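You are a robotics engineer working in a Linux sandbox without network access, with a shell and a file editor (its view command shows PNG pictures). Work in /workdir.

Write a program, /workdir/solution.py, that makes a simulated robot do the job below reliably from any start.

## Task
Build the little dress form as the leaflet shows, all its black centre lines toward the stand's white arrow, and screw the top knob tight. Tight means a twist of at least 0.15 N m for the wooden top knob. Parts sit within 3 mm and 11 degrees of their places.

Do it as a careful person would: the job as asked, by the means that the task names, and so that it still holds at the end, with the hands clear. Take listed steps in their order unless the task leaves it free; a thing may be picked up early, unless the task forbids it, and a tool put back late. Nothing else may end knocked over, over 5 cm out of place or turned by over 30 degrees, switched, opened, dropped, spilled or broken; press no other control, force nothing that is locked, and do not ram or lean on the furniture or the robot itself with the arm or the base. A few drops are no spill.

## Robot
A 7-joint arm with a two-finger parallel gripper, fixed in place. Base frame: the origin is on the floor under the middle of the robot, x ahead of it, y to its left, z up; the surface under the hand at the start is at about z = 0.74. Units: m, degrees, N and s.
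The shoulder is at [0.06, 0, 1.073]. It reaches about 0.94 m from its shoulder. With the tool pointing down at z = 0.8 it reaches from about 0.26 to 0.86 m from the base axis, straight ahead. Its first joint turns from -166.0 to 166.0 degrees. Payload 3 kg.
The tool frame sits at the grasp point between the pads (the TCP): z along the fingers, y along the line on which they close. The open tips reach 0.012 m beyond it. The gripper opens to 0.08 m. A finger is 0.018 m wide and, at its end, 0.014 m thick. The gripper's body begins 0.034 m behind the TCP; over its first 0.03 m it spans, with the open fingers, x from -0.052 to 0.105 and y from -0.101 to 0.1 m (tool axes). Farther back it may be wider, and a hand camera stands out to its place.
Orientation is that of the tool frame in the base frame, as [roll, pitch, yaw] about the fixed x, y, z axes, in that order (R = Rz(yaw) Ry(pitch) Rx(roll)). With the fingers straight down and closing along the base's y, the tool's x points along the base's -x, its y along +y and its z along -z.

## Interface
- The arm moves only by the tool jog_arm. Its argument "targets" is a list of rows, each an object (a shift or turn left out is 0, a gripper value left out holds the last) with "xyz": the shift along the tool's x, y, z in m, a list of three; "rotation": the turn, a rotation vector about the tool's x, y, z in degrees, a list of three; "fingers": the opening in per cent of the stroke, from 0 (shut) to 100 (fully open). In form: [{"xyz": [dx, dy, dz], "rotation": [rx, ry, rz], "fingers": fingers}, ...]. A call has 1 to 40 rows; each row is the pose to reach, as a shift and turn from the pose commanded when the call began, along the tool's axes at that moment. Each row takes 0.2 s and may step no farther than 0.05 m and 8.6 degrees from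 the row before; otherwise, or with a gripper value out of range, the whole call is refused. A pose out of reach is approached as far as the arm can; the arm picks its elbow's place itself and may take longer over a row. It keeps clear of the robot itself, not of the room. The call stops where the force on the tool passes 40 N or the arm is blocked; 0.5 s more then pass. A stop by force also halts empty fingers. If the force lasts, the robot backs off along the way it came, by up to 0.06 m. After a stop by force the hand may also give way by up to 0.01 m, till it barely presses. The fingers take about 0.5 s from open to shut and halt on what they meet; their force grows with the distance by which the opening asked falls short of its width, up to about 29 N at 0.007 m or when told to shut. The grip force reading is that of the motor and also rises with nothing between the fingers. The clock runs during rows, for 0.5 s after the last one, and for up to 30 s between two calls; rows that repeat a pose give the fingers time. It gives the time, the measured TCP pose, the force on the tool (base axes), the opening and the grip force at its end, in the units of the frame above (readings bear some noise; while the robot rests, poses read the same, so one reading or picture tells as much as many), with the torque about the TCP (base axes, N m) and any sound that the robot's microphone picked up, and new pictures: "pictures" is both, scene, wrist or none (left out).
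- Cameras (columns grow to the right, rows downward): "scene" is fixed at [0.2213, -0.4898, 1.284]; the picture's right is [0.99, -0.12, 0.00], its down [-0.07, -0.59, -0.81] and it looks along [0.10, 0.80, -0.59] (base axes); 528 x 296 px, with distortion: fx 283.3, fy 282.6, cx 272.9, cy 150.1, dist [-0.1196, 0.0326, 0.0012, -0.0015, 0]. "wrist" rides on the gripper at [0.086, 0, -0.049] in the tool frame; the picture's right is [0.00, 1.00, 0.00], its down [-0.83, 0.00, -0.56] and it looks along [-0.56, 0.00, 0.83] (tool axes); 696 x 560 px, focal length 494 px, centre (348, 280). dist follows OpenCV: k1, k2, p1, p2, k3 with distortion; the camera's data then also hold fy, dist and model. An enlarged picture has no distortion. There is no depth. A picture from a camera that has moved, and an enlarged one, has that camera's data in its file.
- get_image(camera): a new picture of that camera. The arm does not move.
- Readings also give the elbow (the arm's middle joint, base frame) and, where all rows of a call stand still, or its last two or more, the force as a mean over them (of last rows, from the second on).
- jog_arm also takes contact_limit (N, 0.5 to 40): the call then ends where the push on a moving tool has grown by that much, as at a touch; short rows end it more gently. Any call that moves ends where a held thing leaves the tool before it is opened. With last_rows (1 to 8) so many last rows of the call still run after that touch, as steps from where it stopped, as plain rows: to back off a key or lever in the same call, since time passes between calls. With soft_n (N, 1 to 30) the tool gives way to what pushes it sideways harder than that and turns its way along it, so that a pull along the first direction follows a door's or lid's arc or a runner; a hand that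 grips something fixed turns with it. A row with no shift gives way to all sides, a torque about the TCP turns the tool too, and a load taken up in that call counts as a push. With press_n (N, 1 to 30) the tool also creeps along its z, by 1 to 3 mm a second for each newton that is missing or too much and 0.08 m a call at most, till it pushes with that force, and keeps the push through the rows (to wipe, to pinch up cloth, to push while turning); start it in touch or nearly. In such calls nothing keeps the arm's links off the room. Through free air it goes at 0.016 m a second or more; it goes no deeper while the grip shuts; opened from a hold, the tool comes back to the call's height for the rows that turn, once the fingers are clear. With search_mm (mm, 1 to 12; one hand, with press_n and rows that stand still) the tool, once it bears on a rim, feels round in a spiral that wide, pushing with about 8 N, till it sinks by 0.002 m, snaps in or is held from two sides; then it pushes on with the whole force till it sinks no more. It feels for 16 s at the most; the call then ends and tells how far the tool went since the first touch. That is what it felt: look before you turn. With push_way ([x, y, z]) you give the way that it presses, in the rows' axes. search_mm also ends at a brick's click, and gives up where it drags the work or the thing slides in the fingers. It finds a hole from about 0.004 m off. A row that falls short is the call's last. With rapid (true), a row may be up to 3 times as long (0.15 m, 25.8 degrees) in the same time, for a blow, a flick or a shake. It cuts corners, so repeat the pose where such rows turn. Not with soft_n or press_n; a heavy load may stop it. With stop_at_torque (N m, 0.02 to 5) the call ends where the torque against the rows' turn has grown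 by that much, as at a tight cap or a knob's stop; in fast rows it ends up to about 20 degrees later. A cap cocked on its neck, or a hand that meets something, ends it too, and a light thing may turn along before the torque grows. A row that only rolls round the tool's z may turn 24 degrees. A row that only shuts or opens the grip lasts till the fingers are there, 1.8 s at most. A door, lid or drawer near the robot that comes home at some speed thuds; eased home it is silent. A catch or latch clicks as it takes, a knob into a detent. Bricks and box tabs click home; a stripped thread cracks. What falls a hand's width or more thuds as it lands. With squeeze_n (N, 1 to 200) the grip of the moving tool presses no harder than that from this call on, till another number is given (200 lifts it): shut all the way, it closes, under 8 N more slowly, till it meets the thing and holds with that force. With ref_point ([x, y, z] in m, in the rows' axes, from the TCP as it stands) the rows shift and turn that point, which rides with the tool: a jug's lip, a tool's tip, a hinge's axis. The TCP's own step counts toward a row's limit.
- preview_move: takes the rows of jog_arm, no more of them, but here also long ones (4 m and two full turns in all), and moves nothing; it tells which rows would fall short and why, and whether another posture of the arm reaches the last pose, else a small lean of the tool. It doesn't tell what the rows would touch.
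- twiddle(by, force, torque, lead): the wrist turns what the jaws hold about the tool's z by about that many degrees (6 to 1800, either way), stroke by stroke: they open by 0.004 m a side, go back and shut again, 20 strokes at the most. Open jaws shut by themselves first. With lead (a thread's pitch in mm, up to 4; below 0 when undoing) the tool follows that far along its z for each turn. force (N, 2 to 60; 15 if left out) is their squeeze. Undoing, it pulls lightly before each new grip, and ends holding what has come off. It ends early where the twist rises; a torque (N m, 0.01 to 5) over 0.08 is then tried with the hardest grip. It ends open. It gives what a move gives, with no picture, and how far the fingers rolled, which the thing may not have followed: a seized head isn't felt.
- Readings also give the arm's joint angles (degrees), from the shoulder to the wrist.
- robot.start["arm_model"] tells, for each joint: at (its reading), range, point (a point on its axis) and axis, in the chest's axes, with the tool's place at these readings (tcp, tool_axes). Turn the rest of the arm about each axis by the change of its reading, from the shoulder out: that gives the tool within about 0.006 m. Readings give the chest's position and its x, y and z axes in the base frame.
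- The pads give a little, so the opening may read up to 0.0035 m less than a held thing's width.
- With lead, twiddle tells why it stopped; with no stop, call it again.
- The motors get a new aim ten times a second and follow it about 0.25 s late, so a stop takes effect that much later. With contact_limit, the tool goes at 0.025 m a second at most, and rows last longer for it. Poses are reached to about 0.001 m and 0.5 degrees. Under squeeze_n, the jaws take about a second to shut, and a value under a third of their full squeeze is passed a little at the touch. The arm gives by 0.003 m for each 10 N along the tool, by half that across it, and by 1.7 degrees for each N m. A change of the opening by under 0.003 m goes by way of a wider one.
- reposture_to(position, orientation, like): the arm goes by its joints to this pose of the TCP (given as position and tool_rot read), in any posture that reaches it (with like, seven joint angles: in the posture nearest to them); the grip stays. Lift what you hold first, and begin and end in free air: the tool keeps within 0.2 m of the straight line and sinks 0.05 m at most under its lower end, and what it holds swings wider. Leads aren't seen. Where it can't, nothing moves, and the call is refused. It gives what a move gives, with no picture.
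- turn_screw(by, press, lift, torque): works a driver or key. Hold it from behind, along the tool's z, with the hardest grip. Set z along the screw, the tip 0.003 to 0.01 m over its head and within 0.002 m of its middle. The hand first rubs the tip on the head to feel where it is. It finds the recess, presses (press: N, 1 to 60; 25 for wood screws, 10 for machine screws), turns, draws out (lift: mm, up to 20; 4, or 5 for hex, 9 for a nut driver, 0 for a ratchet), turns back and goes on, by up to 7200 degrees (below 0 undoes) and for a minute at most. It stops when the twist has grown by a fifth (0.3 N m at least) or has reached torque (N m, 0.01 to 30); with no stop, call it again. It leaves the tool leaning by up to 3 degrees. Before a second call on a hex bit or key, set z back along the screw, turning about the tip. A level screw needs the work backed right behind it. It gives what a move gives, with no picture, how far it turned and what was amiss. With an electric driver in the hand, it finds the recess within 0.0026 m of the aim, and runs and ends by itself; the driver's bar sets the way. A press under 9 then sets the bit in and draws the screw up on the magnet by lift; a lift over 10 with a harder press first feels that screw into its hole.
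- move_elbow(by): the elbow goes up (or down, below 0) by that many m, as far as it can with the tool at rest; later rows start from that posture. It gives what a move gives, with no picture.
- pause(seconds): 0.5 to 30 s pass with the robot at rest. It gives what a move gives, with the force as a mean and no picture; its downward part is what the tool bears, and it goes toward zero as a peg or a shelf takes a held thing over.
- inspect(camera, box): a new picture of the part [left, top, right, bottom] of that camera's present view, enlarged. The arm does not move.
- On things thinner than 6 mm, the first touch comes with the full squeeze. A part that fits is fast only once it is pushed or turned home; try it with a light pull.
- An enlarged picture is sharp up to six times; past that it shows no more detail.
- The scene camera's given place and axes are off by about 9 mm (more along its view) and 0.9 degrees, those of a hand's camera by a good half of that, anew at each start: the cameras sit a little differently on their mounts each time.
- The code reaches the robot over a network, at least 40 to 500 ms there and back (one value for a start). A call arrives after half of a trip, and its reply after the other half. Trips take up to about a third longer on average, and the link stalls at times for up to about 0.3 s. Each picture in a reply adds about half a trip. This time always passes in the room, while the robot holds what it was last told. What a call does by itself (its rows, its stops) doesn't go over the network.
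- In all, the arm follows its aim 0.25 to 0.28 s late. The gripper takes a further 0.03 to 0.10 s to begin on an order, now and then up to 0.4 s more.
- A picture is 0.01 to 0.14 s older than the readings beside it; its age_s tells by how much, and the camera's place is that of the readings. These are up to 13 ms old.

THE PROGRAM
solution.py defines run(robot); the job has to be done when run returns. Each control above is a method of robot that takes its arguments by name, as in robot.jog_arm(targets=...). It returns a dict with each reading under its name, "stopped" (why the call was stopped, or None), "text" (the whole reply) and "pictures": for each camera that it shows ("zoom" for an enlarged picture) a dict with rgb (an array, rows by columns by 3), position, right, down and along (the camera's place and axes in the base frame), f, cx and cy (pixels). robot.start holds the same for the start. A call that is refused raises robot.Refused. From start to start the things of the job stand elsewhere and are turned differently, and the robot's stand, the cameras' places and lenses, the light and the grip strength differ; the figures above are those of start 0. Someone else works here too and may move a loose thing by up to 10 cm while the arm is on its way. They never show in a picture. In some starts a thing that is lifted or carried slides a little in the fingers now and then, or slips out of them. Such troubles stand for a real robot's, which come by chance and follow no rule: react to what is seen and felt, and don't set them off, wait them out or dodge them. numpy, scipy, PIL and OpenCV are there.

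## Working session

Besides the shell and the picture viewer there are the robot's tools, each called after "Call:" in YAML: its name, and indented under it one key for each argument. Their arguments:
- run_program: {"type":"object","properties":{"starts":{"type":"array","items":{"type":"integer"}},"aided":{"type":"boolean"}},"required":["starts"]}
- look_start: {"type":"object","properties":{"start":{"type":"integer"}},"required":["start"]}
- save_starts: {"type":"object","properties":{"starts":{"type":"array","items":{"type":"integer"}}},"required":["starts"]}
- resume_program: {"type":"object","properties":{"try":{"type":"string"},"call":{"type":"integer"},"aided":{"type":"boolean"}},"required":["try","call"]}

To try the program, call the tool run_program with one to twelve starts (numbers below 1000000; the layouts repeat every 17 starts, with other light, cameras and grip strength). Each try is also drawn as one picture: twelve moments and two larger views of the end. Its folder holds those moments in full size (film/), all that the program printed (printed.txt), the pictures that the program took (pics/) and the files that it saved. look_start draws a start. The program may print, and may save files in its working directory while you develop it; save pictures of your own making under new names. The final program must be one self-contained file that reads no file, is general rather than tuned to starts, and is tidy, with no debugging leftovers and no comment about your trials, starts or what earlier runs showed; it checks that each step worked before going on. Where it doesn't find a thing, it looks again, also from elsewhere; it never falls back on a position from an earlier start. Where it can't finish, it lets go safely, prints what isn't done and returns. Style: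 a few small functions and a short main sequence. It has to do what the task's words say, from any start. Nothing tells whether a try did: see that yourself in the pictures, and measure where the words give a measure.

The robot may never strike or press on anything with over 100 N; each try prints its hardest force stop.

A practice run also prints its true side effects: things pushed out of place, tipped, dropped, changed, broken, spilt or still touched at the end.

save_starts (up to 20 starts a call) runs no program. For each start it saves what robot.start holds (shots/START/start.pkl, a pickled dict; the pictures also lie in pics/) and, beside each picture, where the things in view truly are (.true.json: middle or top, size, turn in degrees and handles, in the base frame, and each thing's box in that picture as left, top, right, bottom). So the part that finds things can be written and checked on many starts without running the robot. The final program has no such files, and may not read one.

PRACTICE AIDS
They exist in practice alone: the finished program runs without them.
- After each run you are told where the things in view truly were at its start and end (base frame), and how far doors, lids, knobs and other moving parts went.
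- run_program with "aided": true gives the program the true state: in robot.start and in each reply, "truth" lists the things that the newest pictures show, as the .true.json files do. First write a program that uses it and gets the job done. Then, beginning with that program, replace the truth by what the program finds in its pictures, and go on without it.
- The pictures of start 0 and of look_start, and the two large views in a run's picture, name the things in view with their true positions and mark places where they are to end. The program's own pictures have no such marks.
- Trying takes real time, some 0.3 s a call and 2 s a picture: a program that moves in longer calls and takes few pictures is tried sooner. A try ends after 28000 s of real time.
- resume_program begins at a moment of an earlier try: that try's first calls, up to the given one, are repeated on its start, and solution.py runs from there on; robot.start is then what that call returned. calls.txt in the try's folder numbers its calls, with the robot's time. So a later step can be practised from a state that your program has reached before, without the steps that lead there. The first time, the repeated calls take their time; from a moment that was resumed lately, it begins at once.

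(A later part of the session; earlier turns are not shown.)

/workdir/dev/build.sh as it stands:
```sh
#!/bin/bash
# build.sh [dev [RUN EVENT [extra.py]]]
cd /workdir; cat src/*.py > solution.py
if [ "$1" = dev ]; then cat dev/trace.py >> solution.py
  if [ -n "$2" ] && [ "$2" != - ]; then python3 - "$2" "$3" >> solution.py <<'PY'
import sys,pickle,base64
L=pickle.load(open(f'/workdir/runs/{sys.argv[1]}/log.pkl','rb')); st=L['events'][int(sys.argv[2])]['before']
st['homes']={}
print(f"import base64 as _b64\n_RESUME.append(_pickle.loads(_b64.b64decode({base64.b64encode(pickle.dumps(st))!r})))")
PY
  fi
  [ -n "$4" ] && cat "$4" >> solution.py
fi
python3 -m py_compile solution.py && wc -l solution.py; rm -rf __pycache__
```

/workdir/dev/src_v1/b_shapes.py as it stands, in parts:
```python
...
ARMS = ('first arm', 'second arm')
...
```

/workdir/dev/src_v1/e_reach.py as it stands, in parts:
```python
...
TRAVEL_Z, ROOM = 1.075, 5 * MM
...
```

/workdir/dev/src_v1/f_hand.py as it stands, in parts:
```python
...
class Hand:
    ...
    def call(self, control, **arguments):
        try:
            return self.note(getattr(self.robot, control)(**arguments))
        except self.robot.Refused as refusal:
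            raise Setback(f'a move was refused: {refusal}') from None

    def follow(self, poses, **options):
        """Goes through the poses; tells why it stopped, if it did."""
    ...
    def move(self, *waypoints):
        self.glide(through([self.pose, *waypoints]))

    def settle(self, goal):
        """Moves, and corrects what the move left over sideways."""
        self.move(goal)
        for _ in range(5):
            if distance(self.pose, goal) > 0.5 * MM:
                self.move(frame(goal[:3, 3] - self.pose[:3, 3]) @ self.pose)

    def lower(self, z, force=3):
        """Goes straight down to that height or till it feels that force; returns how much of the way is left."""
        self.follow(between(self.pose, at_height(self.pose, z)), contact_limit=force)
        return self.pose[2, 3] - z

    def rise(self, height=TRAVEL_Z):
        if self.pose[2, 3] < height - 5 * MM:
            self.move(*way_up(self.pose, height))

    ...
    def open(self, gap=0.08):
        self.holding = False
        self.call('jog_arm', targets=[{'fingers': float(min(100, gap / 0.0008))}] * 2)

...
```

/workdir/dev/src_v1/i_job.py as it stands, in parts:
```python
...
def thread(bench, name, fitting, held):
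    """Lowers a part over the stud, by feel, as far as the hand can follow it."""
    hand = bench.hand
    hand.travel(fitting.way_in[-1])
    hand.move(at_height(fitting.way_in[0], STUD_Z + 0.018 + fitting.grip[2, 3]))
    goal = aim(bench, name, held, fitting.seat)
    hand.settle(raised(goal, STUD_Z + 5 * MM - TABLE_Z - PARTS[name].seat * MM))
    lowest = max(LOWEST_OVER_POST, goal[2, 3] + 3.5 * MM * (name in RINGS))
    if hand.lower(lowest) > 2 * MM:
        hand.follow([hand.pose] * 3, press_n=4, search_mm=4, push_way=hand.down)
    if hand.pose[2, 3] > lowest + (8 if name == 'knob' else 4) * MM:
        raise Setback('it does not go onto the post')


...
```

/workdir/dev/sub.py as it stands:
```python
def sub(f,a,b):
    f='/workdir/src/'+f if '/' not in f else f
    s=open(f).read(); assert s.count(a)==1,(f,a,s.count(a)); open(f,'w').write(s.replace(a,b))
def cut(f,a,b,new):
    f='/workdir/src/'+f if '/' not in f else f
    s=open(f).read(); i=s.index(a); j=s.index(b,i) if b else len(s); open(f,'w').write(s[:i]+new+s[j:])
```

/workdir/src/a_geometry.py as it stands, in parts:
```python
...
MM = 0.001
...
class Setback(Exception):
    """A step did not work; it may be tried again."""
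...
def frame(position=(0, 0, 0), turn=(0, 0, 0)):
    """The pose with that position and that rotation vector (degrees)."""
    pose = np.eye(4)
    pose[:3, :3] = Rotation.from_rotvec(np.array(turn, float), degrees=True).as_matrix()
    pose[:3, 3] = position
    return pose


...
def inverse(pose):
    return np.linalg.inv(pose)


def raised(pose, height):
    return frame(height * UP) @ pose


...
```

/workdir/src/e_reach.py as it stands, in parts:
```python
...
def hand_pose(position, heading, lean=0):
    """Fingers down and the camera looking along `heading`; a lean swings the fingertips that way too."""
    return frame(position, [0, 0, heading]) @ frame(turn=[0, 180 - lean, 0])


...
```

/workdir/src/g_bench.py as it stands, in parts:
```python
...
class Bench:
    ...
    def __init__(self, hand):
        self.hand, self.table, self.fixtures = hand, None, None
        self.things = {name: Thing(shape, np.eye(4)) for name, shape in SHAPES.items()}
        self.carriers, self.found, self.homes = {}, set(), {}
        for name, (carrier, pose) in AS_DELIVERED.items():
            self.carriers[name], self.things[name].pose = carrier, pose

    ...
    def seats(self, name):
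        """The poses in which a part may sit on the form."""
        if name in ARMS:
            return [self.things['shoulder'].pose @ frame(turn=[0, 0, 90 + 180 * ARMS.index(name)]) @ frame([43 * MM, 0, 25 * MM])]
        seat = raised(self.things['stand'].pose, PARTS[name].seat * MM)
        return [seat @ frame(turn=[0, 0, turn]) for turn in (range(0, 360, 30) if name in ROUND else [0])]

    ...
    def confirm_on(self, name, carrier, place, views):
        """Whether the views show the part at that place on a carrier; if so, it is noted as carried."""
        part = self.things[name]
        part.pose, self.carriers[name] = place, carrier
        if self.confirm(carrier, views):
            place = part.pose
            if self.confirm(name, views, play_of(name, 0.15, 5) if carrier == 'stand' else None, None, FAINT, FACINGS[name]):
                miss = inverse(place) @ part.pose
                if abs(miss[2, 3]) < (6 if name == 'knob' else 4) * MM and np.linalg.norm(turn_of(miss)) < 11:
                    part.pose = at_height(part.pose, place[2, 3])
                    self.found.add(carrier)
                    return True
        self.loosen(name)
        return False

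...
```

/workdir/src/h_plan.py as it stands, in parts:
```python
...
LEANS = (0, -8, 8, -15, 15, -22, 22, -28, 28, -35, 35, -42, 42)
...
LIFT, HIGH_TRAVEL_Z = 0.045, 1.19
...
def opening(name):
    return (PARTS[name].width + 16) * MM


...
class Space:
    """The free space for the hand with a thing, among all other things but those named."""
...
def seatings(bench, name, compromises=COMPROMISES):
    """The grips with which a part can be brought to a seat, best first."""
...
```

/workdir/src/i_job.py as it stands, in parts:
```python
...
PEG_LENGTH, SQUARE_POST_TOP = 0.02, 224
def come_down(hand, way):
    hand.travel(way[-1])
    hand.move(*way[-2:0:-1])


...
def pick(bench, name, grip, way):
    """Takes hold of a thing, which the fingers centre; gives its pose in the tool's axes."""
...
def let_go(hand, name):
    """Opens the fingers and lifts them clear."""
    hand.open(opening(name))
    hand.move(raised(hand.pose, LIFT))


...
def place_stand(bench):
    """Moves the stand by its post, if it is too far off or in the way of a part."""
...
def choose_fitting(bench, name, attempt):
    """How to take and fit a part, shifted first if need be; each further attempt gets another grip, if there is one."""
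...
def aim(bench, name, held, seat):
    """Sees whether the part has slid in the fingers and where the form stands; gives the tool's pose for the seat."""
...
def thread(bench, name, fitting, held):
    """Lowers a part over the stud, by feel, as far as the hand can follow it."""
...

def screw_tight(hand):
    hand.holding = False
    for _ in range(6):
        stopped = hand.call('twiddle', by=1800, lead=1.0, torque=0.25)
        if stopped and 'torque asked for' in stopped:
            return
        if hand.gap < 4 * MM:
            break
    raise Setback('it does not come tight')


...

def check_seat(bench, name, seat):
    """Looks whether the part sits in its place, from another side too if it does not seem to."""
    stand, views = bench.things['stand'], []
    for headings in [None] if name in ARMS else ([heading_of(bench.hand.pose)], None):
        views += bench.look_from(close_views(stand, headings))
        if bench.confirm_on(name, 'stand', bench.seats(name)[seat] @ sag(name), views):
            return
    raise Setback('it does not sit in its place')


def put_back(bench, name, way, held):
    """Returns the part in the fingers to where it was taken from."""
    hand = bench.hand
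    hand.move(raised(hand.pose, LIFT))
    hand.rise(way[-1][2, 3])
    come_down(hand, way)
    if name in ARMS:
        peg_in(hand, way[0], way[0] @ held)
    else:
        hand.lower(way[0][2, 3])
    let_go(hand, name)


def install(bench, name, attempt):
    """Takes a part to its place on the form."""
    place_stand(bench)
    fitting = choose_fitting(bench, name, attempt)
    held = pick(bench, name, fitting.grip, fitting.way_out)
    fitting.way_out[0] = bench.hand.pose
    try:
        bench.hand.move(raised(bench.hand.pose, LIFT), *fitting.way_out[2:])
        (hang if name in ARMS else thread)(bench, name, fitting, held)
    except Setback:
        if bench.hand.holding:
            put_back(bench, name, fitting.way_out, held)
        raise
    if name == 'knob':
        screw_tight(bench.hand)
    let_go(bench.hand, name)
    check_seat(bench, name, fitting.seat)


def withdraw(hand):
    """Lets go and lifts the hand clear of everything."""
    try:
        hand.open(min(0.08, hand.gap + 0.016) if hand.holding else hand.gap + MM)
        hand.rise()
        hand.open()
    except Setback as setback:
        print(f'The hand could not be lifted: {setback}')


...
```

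```bash
cd /workdir; cat dev/trace.py dev/core.py dev/show.sh dev/brief.sh dev/sub.py dev/slips.py dev/n4.py; ls runs | tail -40; du -sh runs
```

```text
# ================= dev tracing (not part of the final program)
import pickle as _pickle, time as _time, traceback as _traceback
_LOG = {'views': [], 'events': [], 'calls': []}
_NAMES = {'hip section': 'hip', 'waist section': 'waist', 'rib section': 'rib', 'chest section': 'chest', 'shoulder section': 'shoulder', 'neck section': 'neck', 'wooden top knob': 'knob', 'form stand': 'stand', 'brass seat ring': 'brass ring', 'steel neck ring': 'steel ring', 'ring rest': 'ring rest', 'arm rest': 'arm rest', 'padded arm': 'arm'}
_TRUTH = []
def _p(pose): return f"({pose[0,3]*1e3:.1f},{pose[1,3]*1e3:.1f},{pose[2,3]*1e3:.1f}) yaw {bearing(pose[:,0]):.1f} tilt {tilt(pose):.1f}"
def _err(name, pose):
    c = [t for t in _TRUTH if _NAMES.get(t['name']) == ('arm' if name in ARMS else name)]
    if not c: return ''
    mid = apply(pose, [16.6 * MM if name in ARMS else 0, 0, -.065 if name in ARMS else 0])
    t = min(c, key=lambda t: np.hypot(*(mid[:2] - t['centre'][:2])))
    z = t['foot_top_z'][1] - .007 if name in ARMS else t['foot_top_z'][0]
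    return f" | err {np.round((mid[:2] - t['centre'][:2]) * 1e3, 1)} dz {(pose[2,3]-z)*1e3:.1f} dyaw {wrap(bearing(pose[:,0]) - t['yaw'] + (0 if 'rest' in name or name in ARMS else 90)):.1f} ttilt {t['tilt']}"
_call0, _look0, _confirm0, _survey0, _run0, _cal0, _rec0 = Hand.call, Hand.look, Bench.confirm, Bench.survey, run, Bench.calibrate, Bench.recognise
_N, _M0 = [0], []
def _call(self, control, **a):
    _N[0] += 1
    try: return _call0(self, control, **a)
    finally:
        r = self.reading; _LOG['calls'].append((control, a, {k: v for k, v in r.items() if k not in ('pictures', 'truth')}))
        if 'pictures' in a or (control == 'jog_arm' and len(a) == 1 and not r['stopped'] and a['targets'][0].get('fingers') != 0): pass
        else: print(f"    #{_N[0]} t={r['t']:.0f} {control} { {k: v for k, v in a.items() if k not in ('targets', 'push_way')} } p={np.round(np.array(r['position'])*1e3,1).tolist()} F={r['contact_force']} M={r['moment']} gap={r['finger_gap']} j7={r['joint angles'][6]} stop={(r['stopped'] or '').split('; the commanded')[0].replace('the force on the tool changed by as much as was asked', 'contact')}")
def _look(self):
    v = _look0(self); pic = self.reading['pictures']['wrist']; v.number = len(_LOG['views']); _M0.append(self.mount)
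    if self.reading.get('truth') is not None: _TRUTH[:] = self.reading['truth']
    _LOG['views'].append(dict(pic={**pic, 'rgb': cv2.imencode('.jpg', pic['rgb'], [cv2.IMWRITE_JPEG_QUALITY, 97, cv2.IMWRITE_JPEG_SAMPLING_FACTOR, cv2.IMWRITE_JPEG_SAMPLING_FACTOR_444])[1]}, pose=self.pose, gap=self.gap, mount=self.mount, call=_N[0], truth=self.reading.get('truth'), seen=np.packbits(v.seen)))
    _LOG['views'][-1]['tooled'] = True
    return v
def _state(self): return dict(poses={n: t.pose for n, t in self.things.items()}, carriers=dict(self.carriers), found=set(self.found), mount=self.hand.mount, homes=dict(self.homes))
_RESUME, _init0 = [], Bench.__init__
def _init(self, hand):
    _init0(self, hand)
    for st in _RESUME:
        self.carriers, self.found, self.homes, hand.mount, hand.calibrated = dict(st['carriers']), set(st['found']), dict(st['homes']), st['mount'], True
        for n, p in st['poses'].items(): self.things[n].pose = p
Bench.__init__ = _init
_adjust0, _LAST = adjust, [None]
def adjust(things, *a, **k):
    _LAST[0] = things; return _adjust0(things, *a, **k)
_bf0 = best_facing
def best_facing(*a):
    t = _bf0(*a); _LAST[0] = [t]; return t
_co0 = carry_out
def carry_out(b, s):
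    if s: print('SHIFT', s.name, _p(b.things[s.name].pose), '->', _p(s.place), 'lift', s.lift, 'lean', round(tilt(s.hold)))
    _co0(b, s); print('SHIFTED', _p(b.things[s.name].pose))
_cf0 = choose_fitting
def choose_fitting(b, n, a):
    f = _cf0(b, n, a); print('FIT', n, 'lean', round(-np.degrees(np.arcsin(f.grip[2, 0]))), 'heading', round(heading_of(f.grip)), 'need', f.need); return f
def _confirm(self, name, views, *a, **k):
    before = _state(self); ok = _confirm0(self, name, views, *a, **k); t = _LAST[0][0]
    d = inverse(before['poses'][name]) @ t.pose
    _LOG['events'].append(dict(kind='confirm', name=name, views=[v.number for v in views], args=(a, k), before=before, pose=t.pose, ok=ok))
    print(f"  e{len(_LOG['events'])-1} #{_N[0]} confirm {name} v{[v.number for v in views][-3:]} {'ok' if ok else 'NO'} {t.agreement:.2f} {_p(t.pose)} step {np.round(d[:3,3]*1e3,1)} {np.round(turn_of(d),1)}{_err(name, t.pose)}")
    return ok
def _cal(self, things, views, stages):
    _cal0(self, things, views, stages); m = inverse(_M0[0]) @ self.hand.mount
    print('  mount', np.round(m[:3, 3] * 1e3, 2), np.round(turn_of(m), 2), len(views), 'views', [round(float(t.agreement), 2) for t in things])
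def _rec(self, views):
    m = _rec0(self, views); print('  missing', m); return m
def _survey(self):
    n = len(_LOG['views']); t0 = _time.process_time()
    try: _survey0(self)
    finally: _LOG['events'].append(dict(kind='survey', views=list(range(n, len(_LOG['views']))), before=_state(self)))
    print(f'  e{len(_LOG["events"])-1} survey {_time.process_time()-t0:.0f}s table', _p(self.table.pose), self.table.size.round(3))
_str0 = Hand.straighten
def _str(self):
    r = self.reading
    try: _str0(self)
    finally:
        if self.reading is not r: _N[0] += 1; _LOG['calls'].append(('reposture_to', {}, {k: v for k, v in self.reading.items() if k not in ('pictures', 'truth')}))
        elif abs(r['joint angles'][2]) > 18: _N[0] += 1; _LOG['calls'].append(('refused', {}, _LOG['calls'][-1][2])); print('    reposture refused', r['joint angles'])
Hand.straighten = _str
Hand.call, Hand.look, Bench.confirm, Bench.survey, Bench.calibrate, Bench.recognise = _call, _look, _confirm, _survey, _cal, _rec
def run(robot):
    _LOG['start'] = {k: v for k, v in robot.start.items() if k != 'pictures'}
    try: _run0(robot)
    except Exception: _traceback.print_exc(); print('CRASH', _traceback.format_exc()[-600:])
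    print(' ' * 2500)
    _pickle.dump(_LOG, open('log.pkl', 'wb'))
import os; os.environ['OMP_NUM_THREADS']=os.environ['OPENBLAS_NUM_THREADS']='1'
import sys, glob, time; sys.path.insert(0,'/workdir/dev')
_m=sys.modules['__main__']
for _f in sorted(glob.glob('/workdir/src/*.py')): exec(compile(open(_f).read(),_f,'exec'),_m.__dict__)
cv2.setNumThreads(1)
from data import load, pickle, packed
from mont import mont
from multiprocessing import Pool
def mkview(pic, mount=np.eye(4), blind=True):
    g=np.eye(4); g[:3,:3]=Rotation.from_matrix(np.column_stack([pic['right'],pic['down'],pic['along']])).as_matrix(); g[:3,3]=pic['position']
    v=View(tones(pic['rgb']),np.ones(pic['rgb'].shape[:2],np.uint8),g@mount,pic['f'],np.array([pic['cx'],pic['cy']])-.5); v.rgb=pic['rgb']; v.given=g
    if blind and pic['f']<500: v.seen[420:,:190]=0; v.seen[420:,500:]=0
    return v
def rect(v,T,half,res):
    x,y=np.meshgrid(np.arange(-half[0],half[0],res)+res/2,-(np.arange(-half[1],half[1],res)+res/2))
    return cv2.remap(v.rgb,v.pixels(apply(T,np.stack([x,y,0*x],-1))).astype('f4'),None,cv2.INTER_CUBIC)
def grid(im,n):
    im=np.clip(im*(230/np.percentile(im,98)),0,255).astype('u1')[:,:,::-1].copy(); H,W=im.shape[:2]
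    for k in range(W//2%n,W,n): im[::4,k]=(255,255,255) if k!=W//2 else (0,0,255)
    for k in range(H//2%n,H,n): im[k,::4]=(255,255,255) if k!=H//2 else (0,0,255)
    return im
def overlay(v,things,size=None,crop=True,up=2,around=()):
    im=np.clip(v.rgb*(230/np.percentile(v.rgb,98)),0,255).astype('u1')[:,:,::-1]; im=cv2.resize(im,None,fx=up,fy=up,interpolation=cv2.INTER_CUBIC); P=[]
    im[cv2.resize(v.seen,None,fx=up,fy=up)==0]//=2
    for t in things:
        w=View(None,np.ones((560*up,696*up),'u1'),v.camera,v.focal*up,(v.centre+.5)*up-.5)
        d,h=draw([t]+[o for o in [*things,*around] if o is not t],w,1); s,n=outline(cv2.GaussianBlur(d,(0,0),.7),np.isfinite(h))
        if len(s): im[s[::2,1],s[::2,0]]=(255,0,255); P.append(s)
    if crop and P:
        P=np.vstack(P); c=(P.min(0)+P.max(0))//2; r=int(np.ptp(P,axis=0).max()*.55)+10
        im=cv2.getRectSubPix(im,(2*r,2*r),(float(c[0]),float(c[1])))
    return cv2.resize(im,(size,size),interpolation=cv2.INTER_AREA if im.shape[0]>size else cv2.INTER_CUBIC) if size else im
NAMES={'hip section':'hip','waist section':'waist','rib section':'rib','chest section':'chest','shoulder section':'shoulder','neck section':'neck','wooden top knob':'knob','form stand':'stand','brass seat ring':'brass ring','steel neck ring':'steel ring','ring rest':'ring rest','arm rest':'arm rest'}
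def true_pose(t):
    return upright(t['centre'],t['foot_top_z'][0],t['yaw']-(0 if 'rest' in t['name'] else 90))
def chart(T):
    im=np.dstack([T.covered*200,T.bare*120+T.inside*50,T.covered*200]).astype('u1')
    for p,r in T.blobs(): cv2.circle(im,(int((p[0]+.6)/CELL),int((p[1]+.7)/CELL)),int(r/CELL),(0,255,255))
    return im[::-1][:400,40:].copy()
def getlog(d):
    if isinstance(d,int): d=sorted(glob.glob(f'/workdir/runs/01[23]_start{d}'))[-1]
    elif not d.startswith('/'): d='/workdir/runs/'+d
    return pickle.load(open(d+'/log.pkl','rb'))
def logview(L,i,mount=None):
    r=L['views'][i]; v=mkview({**r['pic'],'rgb':cv2.imdecode(r['pic']['rgb'],1)},r['mount'] if mount is None else mount,False)
    if r.get('tooled'): v.camera=r['pose']@(r['mount'] if mount is None else mount)
    v.seen=np.unpackbits(r['seen']).reshape(560,696); v.number=i; v.tool=r['pose']; return v
def logtruth(L,idx):
    T={}
    for i in idx:
        for t in L['views'][i]['truth'] or []:
            if t['name']=='padded arm': T.setdefault('arms',{})[t['yaw']]=t
            else: T[NAMES.get(t['name'],t['name'])]=t
    return T
class NoHand:
    def __init__(s,m): s.mount=m; s.gap=.08; s.calibrated=True
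def logbench(st):
    b=Bench(NoHand(st['mount'])); b.carriers=dict(st['carriers']); b.found=set(st['found'])
    for n,p in st['poses'].items(): b.things[n].pose=p
    return b
def surveyed(s):
    L=getlog(s); e=L['events'][0]; b=logbench(e['before']); V=[logview(L,i,b.hand.mount) for i in e['views']]
    return b,V,logtruth(L,e['views'])
def evpic(L,k,size=420,raw=False):
    e=L['events'][k]; b=logbench(e['before']); t=b.whole(e['name']); t.pose=e['pose']; out=[]
    for i in e['views'][-3:]:
        v=logview(L,i); out.append(overlay(v,[t],size,around=b.others(*b.group(e['name']))))
        if raw: out.append(cv2.resize(overlay(v,[],None,False,1),(size,size)))
    return out
def P(r): return frame(r['position'],Rotation.from_euler('xyz',r['tool_rot'],degrees=True).as_rotvec(degrees=True))
def plot(series,lo,hi,step,W=1400,H=300):
    im=np.full((H,W,3),255,'u1'); cols=[(255,0,0),(0,150,0),(0,0,255),(0,160,230),(200,0,200),(0,0,0),(200,200,0)]
    for y in np.arange(lo,hi+1e-9,step): k=int((hi-y)/(hi-lo)*(H-1)); im[k]=200; cv2.putText(im,f'{y:g}',(0,k),0,.4,(0,0,0))
    for i,(n,s) in enumerate(series.items()):
        cv2.polylines(im,[np.c_[np.linspace(30,W,len(s)),(hi-np.array(s))/(hi-lo)*(H-1)].astype('i4')],False,cols[i]); cv2.putText(im,n,(60+i*120,14),0,.5,cols[i])
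    return im
def postures(d):
    L=getlog(d); R=[r for c,_,r in L['calls']]; J=np.array([r['joint angles'] for r in R]); az=np.array([polar(P(r))[1] for r in R]); rr=np.array([polar(P(r))[0] for r in R])
    off=np.array([(np.array(r['elbow'])-ARM_ROOT)@toward(z+90) for r,z in zip(R,az)])*1e3; pj=np.array([Posture(P(r)).last_joint for r in R])
    return plot({'j1-az':J[:,0]-az,'j2':J[:,1],'j3':J[:,2],'elbow mm':off,'j7-model':wrap(J[:,6]-pj),'az':az},-150,150,50)
def fk(am,q):
    T=np.eye(4)
    for a,p,ax,v in zip(am['at'],am['point'],am['axis'],q): T=T@frame(p)@frame(turn=np.array(ax)*(v-a))@frame(-np.array(p))
    E=np.eye(4); E[:3,:3]=np.array(am['tool_axes']).T; E[:3,3]=am['tcp']; return frame([0,0,1.073])@T@E
#!/bin/bash
# show.sh run pattern : compact log
grep -v "^  e.*v\[[0-9]*, .* ok \|^ *$\|missing True" /workdir/runs/$1/printed.txt | sed -e 's/ confirm//; s/ tilt 0.0//; s/ ttilt 0$//; s/jog_arm //; s/ M=\[[^]]*\]//; s/ stop=$//; s/stopped in row//; s/  */ /g' | cut -c1-${W:-190}
#!/bin/bash
for d in /workdir/runs/$1*; do echo "== $(basename $d)"; grep -E "^(SHIFT|CRASH|Not done|The |[a-z ]+: )|NO 0|stop=.*(40|force on|blocked|left the|short|reach|gave up|slid)" $d/printed.txt | sed -e 's/ confirm//; s/ tilt 0.0//; s/ ttilt 0$//; s/jog_arm //; s/ M=\[[^]]*\]//; s/stopped in row//; s/  */ /g' | cut -c1-${W:-170}; done
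def sub(f,a,b):
    f='/workdir/src/'+f if '/' not in f else f
    s=open(f).read(); assert s.count(a)==1,(f,a,s.count(a)); open(f,'w').write(s.replace(a,b))
def cut(f,a,b,new):
    f='/workdir/src/'+f if '/' not in f else f
    s=open(f).read(); i=s.index(a); j=s.index(b,i) if b else len(s); open(f,'w').write(s[:i]+new+s[j:])
exec(open('dev/core.py').read())
for d in sorted(sum([glob.glob(f'/workdir/runs/{p}*') for p in sys.argv[1:]],[])):
    try: L=getlog(d)
    except Exception: continue
    C=L.get('calls',[])
    for i,(c,a,r) in enumerate(C):
        if r['stopped'] and 'left the tool' in r['stopped']:
            g=max(j for j in range(i) if C[j][1].get('targets',[{}])[:1]==[{'fingers':0}])
            E=[e for e in L['events'] if e['kind']=='confirm' and e['views'] and L['views'][e['views'][-1]]['call']<=g]
            n=E[-1]['name'] if E else '?'; T=[t for v in L['views'] if i<v['call']<i+45 for t in v['truth'] or [] if NAMES.get(t['name'],'arm')==('arm' if n in ARMS else n) and (n not in ARMS or (t['name']=='padded arm' and t['tilt']>10))]
            print(os.path.basename(d),i+1,n,'t+%.1f'%(r['t']-C[g][2]['t']),'from',np.round(C[g][2]['position'],2),'at',np.round(r['position'],2),'->',[(t['centre'],t['tilt'],t['foot_top_z']) for t in T[-1:]])
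exec(open('dev/core.py').read())
R=pickle.load(open('dev/benches.pkl','rb'))
def bench_of(s):
    st,tb,fx=R[s]; b=logbench(st); b.table=tb; b.fixtures=fx; b.hand.walls=tb.walls(); return b
def lean(g): return f'{-np.degrees(np.arcsin(g[2,0])):.0f}'
def carry_out(b,sh):
    if not sh: raise Setback('no')
    p=b.things[sh.name].pose; b.homes.setdefault(sh.name,p)
    b.o.append(f'[{sh.name} {distance(p,sh.place)*1e3:.0f}mm turn {turn_of(inverse(p)@sh.place)[2]:.0f} lean {lean(sh.hold)} lift {sh.lift} @{time.time()-b.t0:.0f}s]'); b.put(sh.name,sh.place)
def play(b,s):
    b.o=o=[]; b.t0=t0=time.time()
    for n in STEPS:
        try: place_stand(b); p=choose_fitting(b,n,0)
        except Setback as e: o.append(f'!!{n}'); p=None
        if p and (tilt(p.grip)>1 or n in ARMS or p.need<.01): o.append(f'{n[:6]}:{lean(p.grip)}'+(f'h{heading_of(p.grip)%360:.0f}' if n in ARMS else '')+f'/{p.need*1e3:.0f}')
        b.things[n].pose=b.seats(n)[p.seat if p else 0]; b.carriers[n]='stand'; b.found.discard(n)
    for r in RESTS:
        try: bring_home(b,r)
        except Setback as e: o.append(f'!!home {r}')
    print(s,f'L{s%17} {time.time()-t0:.0f}s',' '.join(o),flush=True)
def one(s):
    b=bench_of(s%100)
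    if s>100:
        a,c=(b.things[n] for n in ARMS); a.pose,c.pose=c.pose,a.pose
    play(b,s%100)
if __name__=='__main__':
  with Pool(2) as p: p.map(one,list(map(int,sys.argv[1:])) or range(34,51),1)
012_start36
012_start37
012_start38
012_start39
012_start40
012_start41
012_start42
013_start43
013_start44
013_start45
013_start46
013_start47
013_start48
013_start49
013_start50
014_start43
016_start51
016_start55
018_start51
018_start55
019_start55
020_start51
020_start55
021_start55
022_start55
023_start54
023_start57
023_start58
023_start60
023_start63
023_start64
023_start65
023_start66
024_start58
025_start58
026_start69
026_start70
026_start73
026_start76
026_start78
1.6G	runs
```

```bash
cd /workdir; python3 dev/slips.py 016 018 019 020 021 022 023 026; cat dev/x_peg.py | head -40; ls dev; df -h /workdir | tail -1
```

```text
016_start55 239 steel ring t+2.6 from [0.42 0.42 0.76] at [0.42 0.42 0.92] -> [([0.156, 0.465, 1.008], 2, [1.005, 1.012])]
018_start51 60 hip t+2.1 from [0.34 0.42 0.77] at [0.34 0.42 0.91] -> [([0.352, 0.227, 1.02], 1, [1.002, 1.039])]
020_start51 122 rib t+2.5 from [0.2  0.37 0.76] at [0.2  0.37 0.96] -> [([0.275, 0.455, 0.754], 180, [0.74, 0.768])]
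020_start55 218 shoulder t+2.5 from [0.3  0.67 0.76] at [0.3  0.67 0.92] -> [([0.303, 0.667, 0.755], 0, [0.74, 0.77])]
020_start55 381 first arm t+8.3 from [0.42 0.58 0.9 ] at [0.31 0.55 1.19] -> [([0.25, 0.486, 0.753], 88, [0.732, 0.773])]
021_start55 41 first arm t+8.4 from [0.43 0.58 0.9 ] at [0.31 0.55 1.19] -> [([0.285, 0.473, 0.753], 88, [0.732, 0.773])]
026_start78 88 waist t+3.3 from [0.52 0.32 0.77] at [0.52 0.32 1.06] -> [([0.524, 0.316, 0.756], 0, [0.74, 0.772])]

def _arm():
    t = min([t for t in _TRUTH if t['name'] == 'padded arm'], key=lambda t: -t['centre'][2]); return t['centre'], t['yaw'], t['tilt']
def _run0(robot):
    bench = Bench(Hand(robot)); hand = bench.hand
    bench.survey(); name = 'first arm'
    PARTS[name].fingertips = -28
    f = next(fittings(bench, name)); print('grip', _p(f.grip), heading_of(f.grip))
    held = pick(bench, name, f.grip, f.way_out)
    hand.move(raised(hand.pose, LIFT), *f.way_out[2:]); come_down(hand, f.way_in)
    goal = aim(bench, name, held, f.seat); S = bench.seats(name)[f.seat]
    def tell(w):
        d = (hand.pose[:3, 3] - goal[:3, 3]) @ S[:3, :3] / MM
        hand.look(); print('OFF', w, off, 'ended at', d.round(1), turn_of(inverse(S) @ hand.pose @ inverse(goal) @ S).round(1), _arm())
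    for off, how in [((2, 0), 'turn'), ((0, 2), 'soft'), ((-2, 0), 'turn'), ((0, -2), 'soft'), ((2, 2), 'turn')]:
        hand.settle(raised(frame(S[:3, :2] @ np.array(off) * MM) @ goal, PEG_LENGTH + 3 * MM))
        hand.follow([hand.pose] * 3, press_n=4, search_mm=4, push_way=hand.down); tell('search')
        if how == 'turn':
            C = raised(S, -4 * MM)
            hand.follow([C @ frame(turn=[0, -a, 0]) @ inverse(C) @ hand.pose for a in np.linspace(0, 6, 20)], press_n=4, push_way=hand.down)
        else:
            hand.follow([hand.pose] * 20, press_n=5, soft_n=1, push_way=hand.down)
        tell(how)
        hand.move(at_height(hand.pose, goal[2, 3] + PEG_LENGTH + 5 * MM))
    hand.settle(raised(goal, PEG_LENGTH + 3 * MM)); hand.follow([hand.pose] * 3, press_n=4, search_mm=4, push_way=hand.down)
    let_go(hand, name); tell('loose')
    hand.open(0); P_ = S @ hand_pose(MM * np.array([2, 0, 17]), 180, 15)
    hand.move(raised(P_, 0.05)); hand.settle(raised(P_, 0.022)); hand.follow([hand.pose] * 20, press_n=4, push_way=hand.down); print('PRESS', (hand.pose[2, 3] - P_[2, 3]) / MM)
    hand.move(raised(P_, 0.05)); tell('pressed')
aid1.py
aidlib.py
base.py
benches.pkl
brief.sh
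build.sh
c1.py
c2.py
cal.pkl
core.py
core0.py
data.py
exp2.py
exp3.py
exp4.py
exp5.py
exp6.py
fit.py
m1.py
m2.py
m3.py
m4.py
m5.py
m6.py
m7.py
m8.py
mont.py
mounts.pkl
n1.py
n2.py
n3.py
n4.py
n5.py
n6.py
n7.py
n8.py
reach.py
s0.pkl
show.sh
slips.py
src_v1
stitch.py
sub.py
t.py
trace.py
v1.py
v2.py
v3.py
v4.py
v5.py
v6.py
v7.py
x_armviews.py
x_peg.py
z_elbow.py
z_fine.py
z_survey.py
/dev/vda        252G  3.0G   79G   4% /
```

```bash
cd /workdir; cp -r src dev/src_v2; cat > /tmp/e.py <<'EOF'
exec(open('/workdir/dev/sub.py').read())
sub('g_bench.py',"self.carriers, self.found, self.homes = {}, set(), {}","self.carriers, self.found, self.homes, self.tight = {}, set(), {}, False")
sub('g_bench.py',"(6 if name == 'knob' else 4) * MM","(8 if name == 'knob' else 4) * MM")
cut('i_job.py',"def screw_tight(hand):","def check_seat",'''def screw_tight(bench):
    """Turns the knob between the fingers till the twist is well over what is asked."""
    hand = bench.hand
    hand.holding = False
    for _ in range(6):
        bench.tight = 'torque asked for' in (hand.call('twiddle', by=1800, lead=1.0, torque=0.25) or '')
        if bench.tight:
            return let_go(hand, 'knob')
    raise Setback('it does not come tight')


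def retighten(bench):
    """Goes on with a knob that was left loose on the stud."""
    for fitting in itertools.islice(seatings(bench, 'knob'), 1):
        bench.hand.open(opening('knob'))
        come_down(bench.hand, fitting.way_in)
        bench.hand.settle(raised(fitting.way_in[0], 3 * MM))
        screw_tight(bench)
        return check_seat(bench, 'knob', fitting.seat)
    raise Setback('there is no room to take hold of it')


def peg_in(hand, goal, hole):
    """Feels a peg into its hole and rocks it there to get it home; returns by how much it is still short."""
    held, pivot = inverse(goal) @ hole, raised(hole, -4 * MM)
    hand.settle(raised(goal, PEG_LENGTH + 4 * MM))
    if hand.lower(goal[2, 3] - MM) > PEG_LENGTH - 4 * MM:
        hand.follow([hand.pose] * 3, press_n=4, search_mm=4, push_way=hand.down)
    for rocking in (-4, -4, 12, None):
        left = (hand.pose @ held)[2, 3] - hole[2, 3]
        if left > PEG_LENGTH - (4 if rocking else 7) * MM:
            raise Setback('its peg does not go into the hole')
        if left < 2 * MM or rocking is None:
            return left
        hand.follow([pivot @ frame(turn=[0, angle, 0]) @ inverse(pivot) @ hand.pose for angle in np.linspace(0, rocking, 20)],
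                    press_n=4, push_way=hand.down)


def press_home(bench, name, hole):
    """Presses on an arm's hook with the closed fingers, till its peg is all the way in."""
    hand, space = bench.hand, Space(bench, name, gap=0)
    ways = (space.way(hole, hand_pose([2 * MM, 0, 17 * MM], heading, lean), ROOM) for lean in LEANS[:7] for heading in (180, 0))
    for way in itertools.islice(filter(None, ways), 1):
        hand.rise()
        hand.open(0)
        come_down(hand, way)
        hand.settle(raised(way[0], PEG_LENGTH))
        hand.follow([hand.pose] * 20, press_n=4, push_way=hand.down)
        hand.move(*way[1:])


def hang(bench, name, goal, hole):
    """Hangs the arm in the fingers into a hole; `goal` is the tool's pose for that."""
    left = peg_in(bench.hand, goal, hole)
    let_go(bench.hand, name)
    if left > 2 * MM:
        press_home(bench, name, hole)


''')
cut('i_job.py',"def put_back","def withdraw",'''def put_back(bench, name, way, held):
    """Returns the part in the fingers to where it was taken from."""
    hand = bench.hand
    hand.move(raised(hand.pose, LIFT))
    hand.rise(way[-1][2, 3])
    come_down(hand, way)
    if name in ARMS:
        hang(bench, name, way[0], way[0] @ held)
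    else:
        hand.lower(way[0][2, 3])
        let_go(hand, name)


def deliver(bench, name, fitting, held):
    """Takes the part in the fingers to its seat, and leaves it there."""
    bench.hand.move(raised(bench.hand.pose, LIFT), *fitting.way_out[2:])
    if name in ARMS:
        come_down(bench.hand, fitting.way_in)
        hang(bench, name, aim(bench, name, held, fitting.seat), bench.seats(name)[fitting.seat])
    else:
        thread(bench, name, fitting, held)
        screw_tight(bench) if name == 'knob' else let_go(bench.hand, name)


def install(bench, name, attempt):
    """Takes a part to its place on the form."""
    place_stand(bench)
    fitting = choose_fitting(bench, name, attempt)
    held = pick(bench, name, fitting.grip, fitting.way_out)
    fitting.way_out[0] = bench.hand.pose
    try:
        deliver(bench, name, fitting, held)
    except Setback:
        if bench.hand.holding:
            put_back(bench, name, fitting.way_out, held)
        raise
    check_seat(bench, name, fitting.seat)


''')
sub('i_job.py',"""                install(bench, name, attempt)
            return True""","""                install(bench, name, attempt)
            elif name == 'knob' and not bench.tight:
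                retighten(bench)
            return True""")
EOF
python3 /tmp/e.py; dev/build.sh dev
```

```text
1501 solution.py
```

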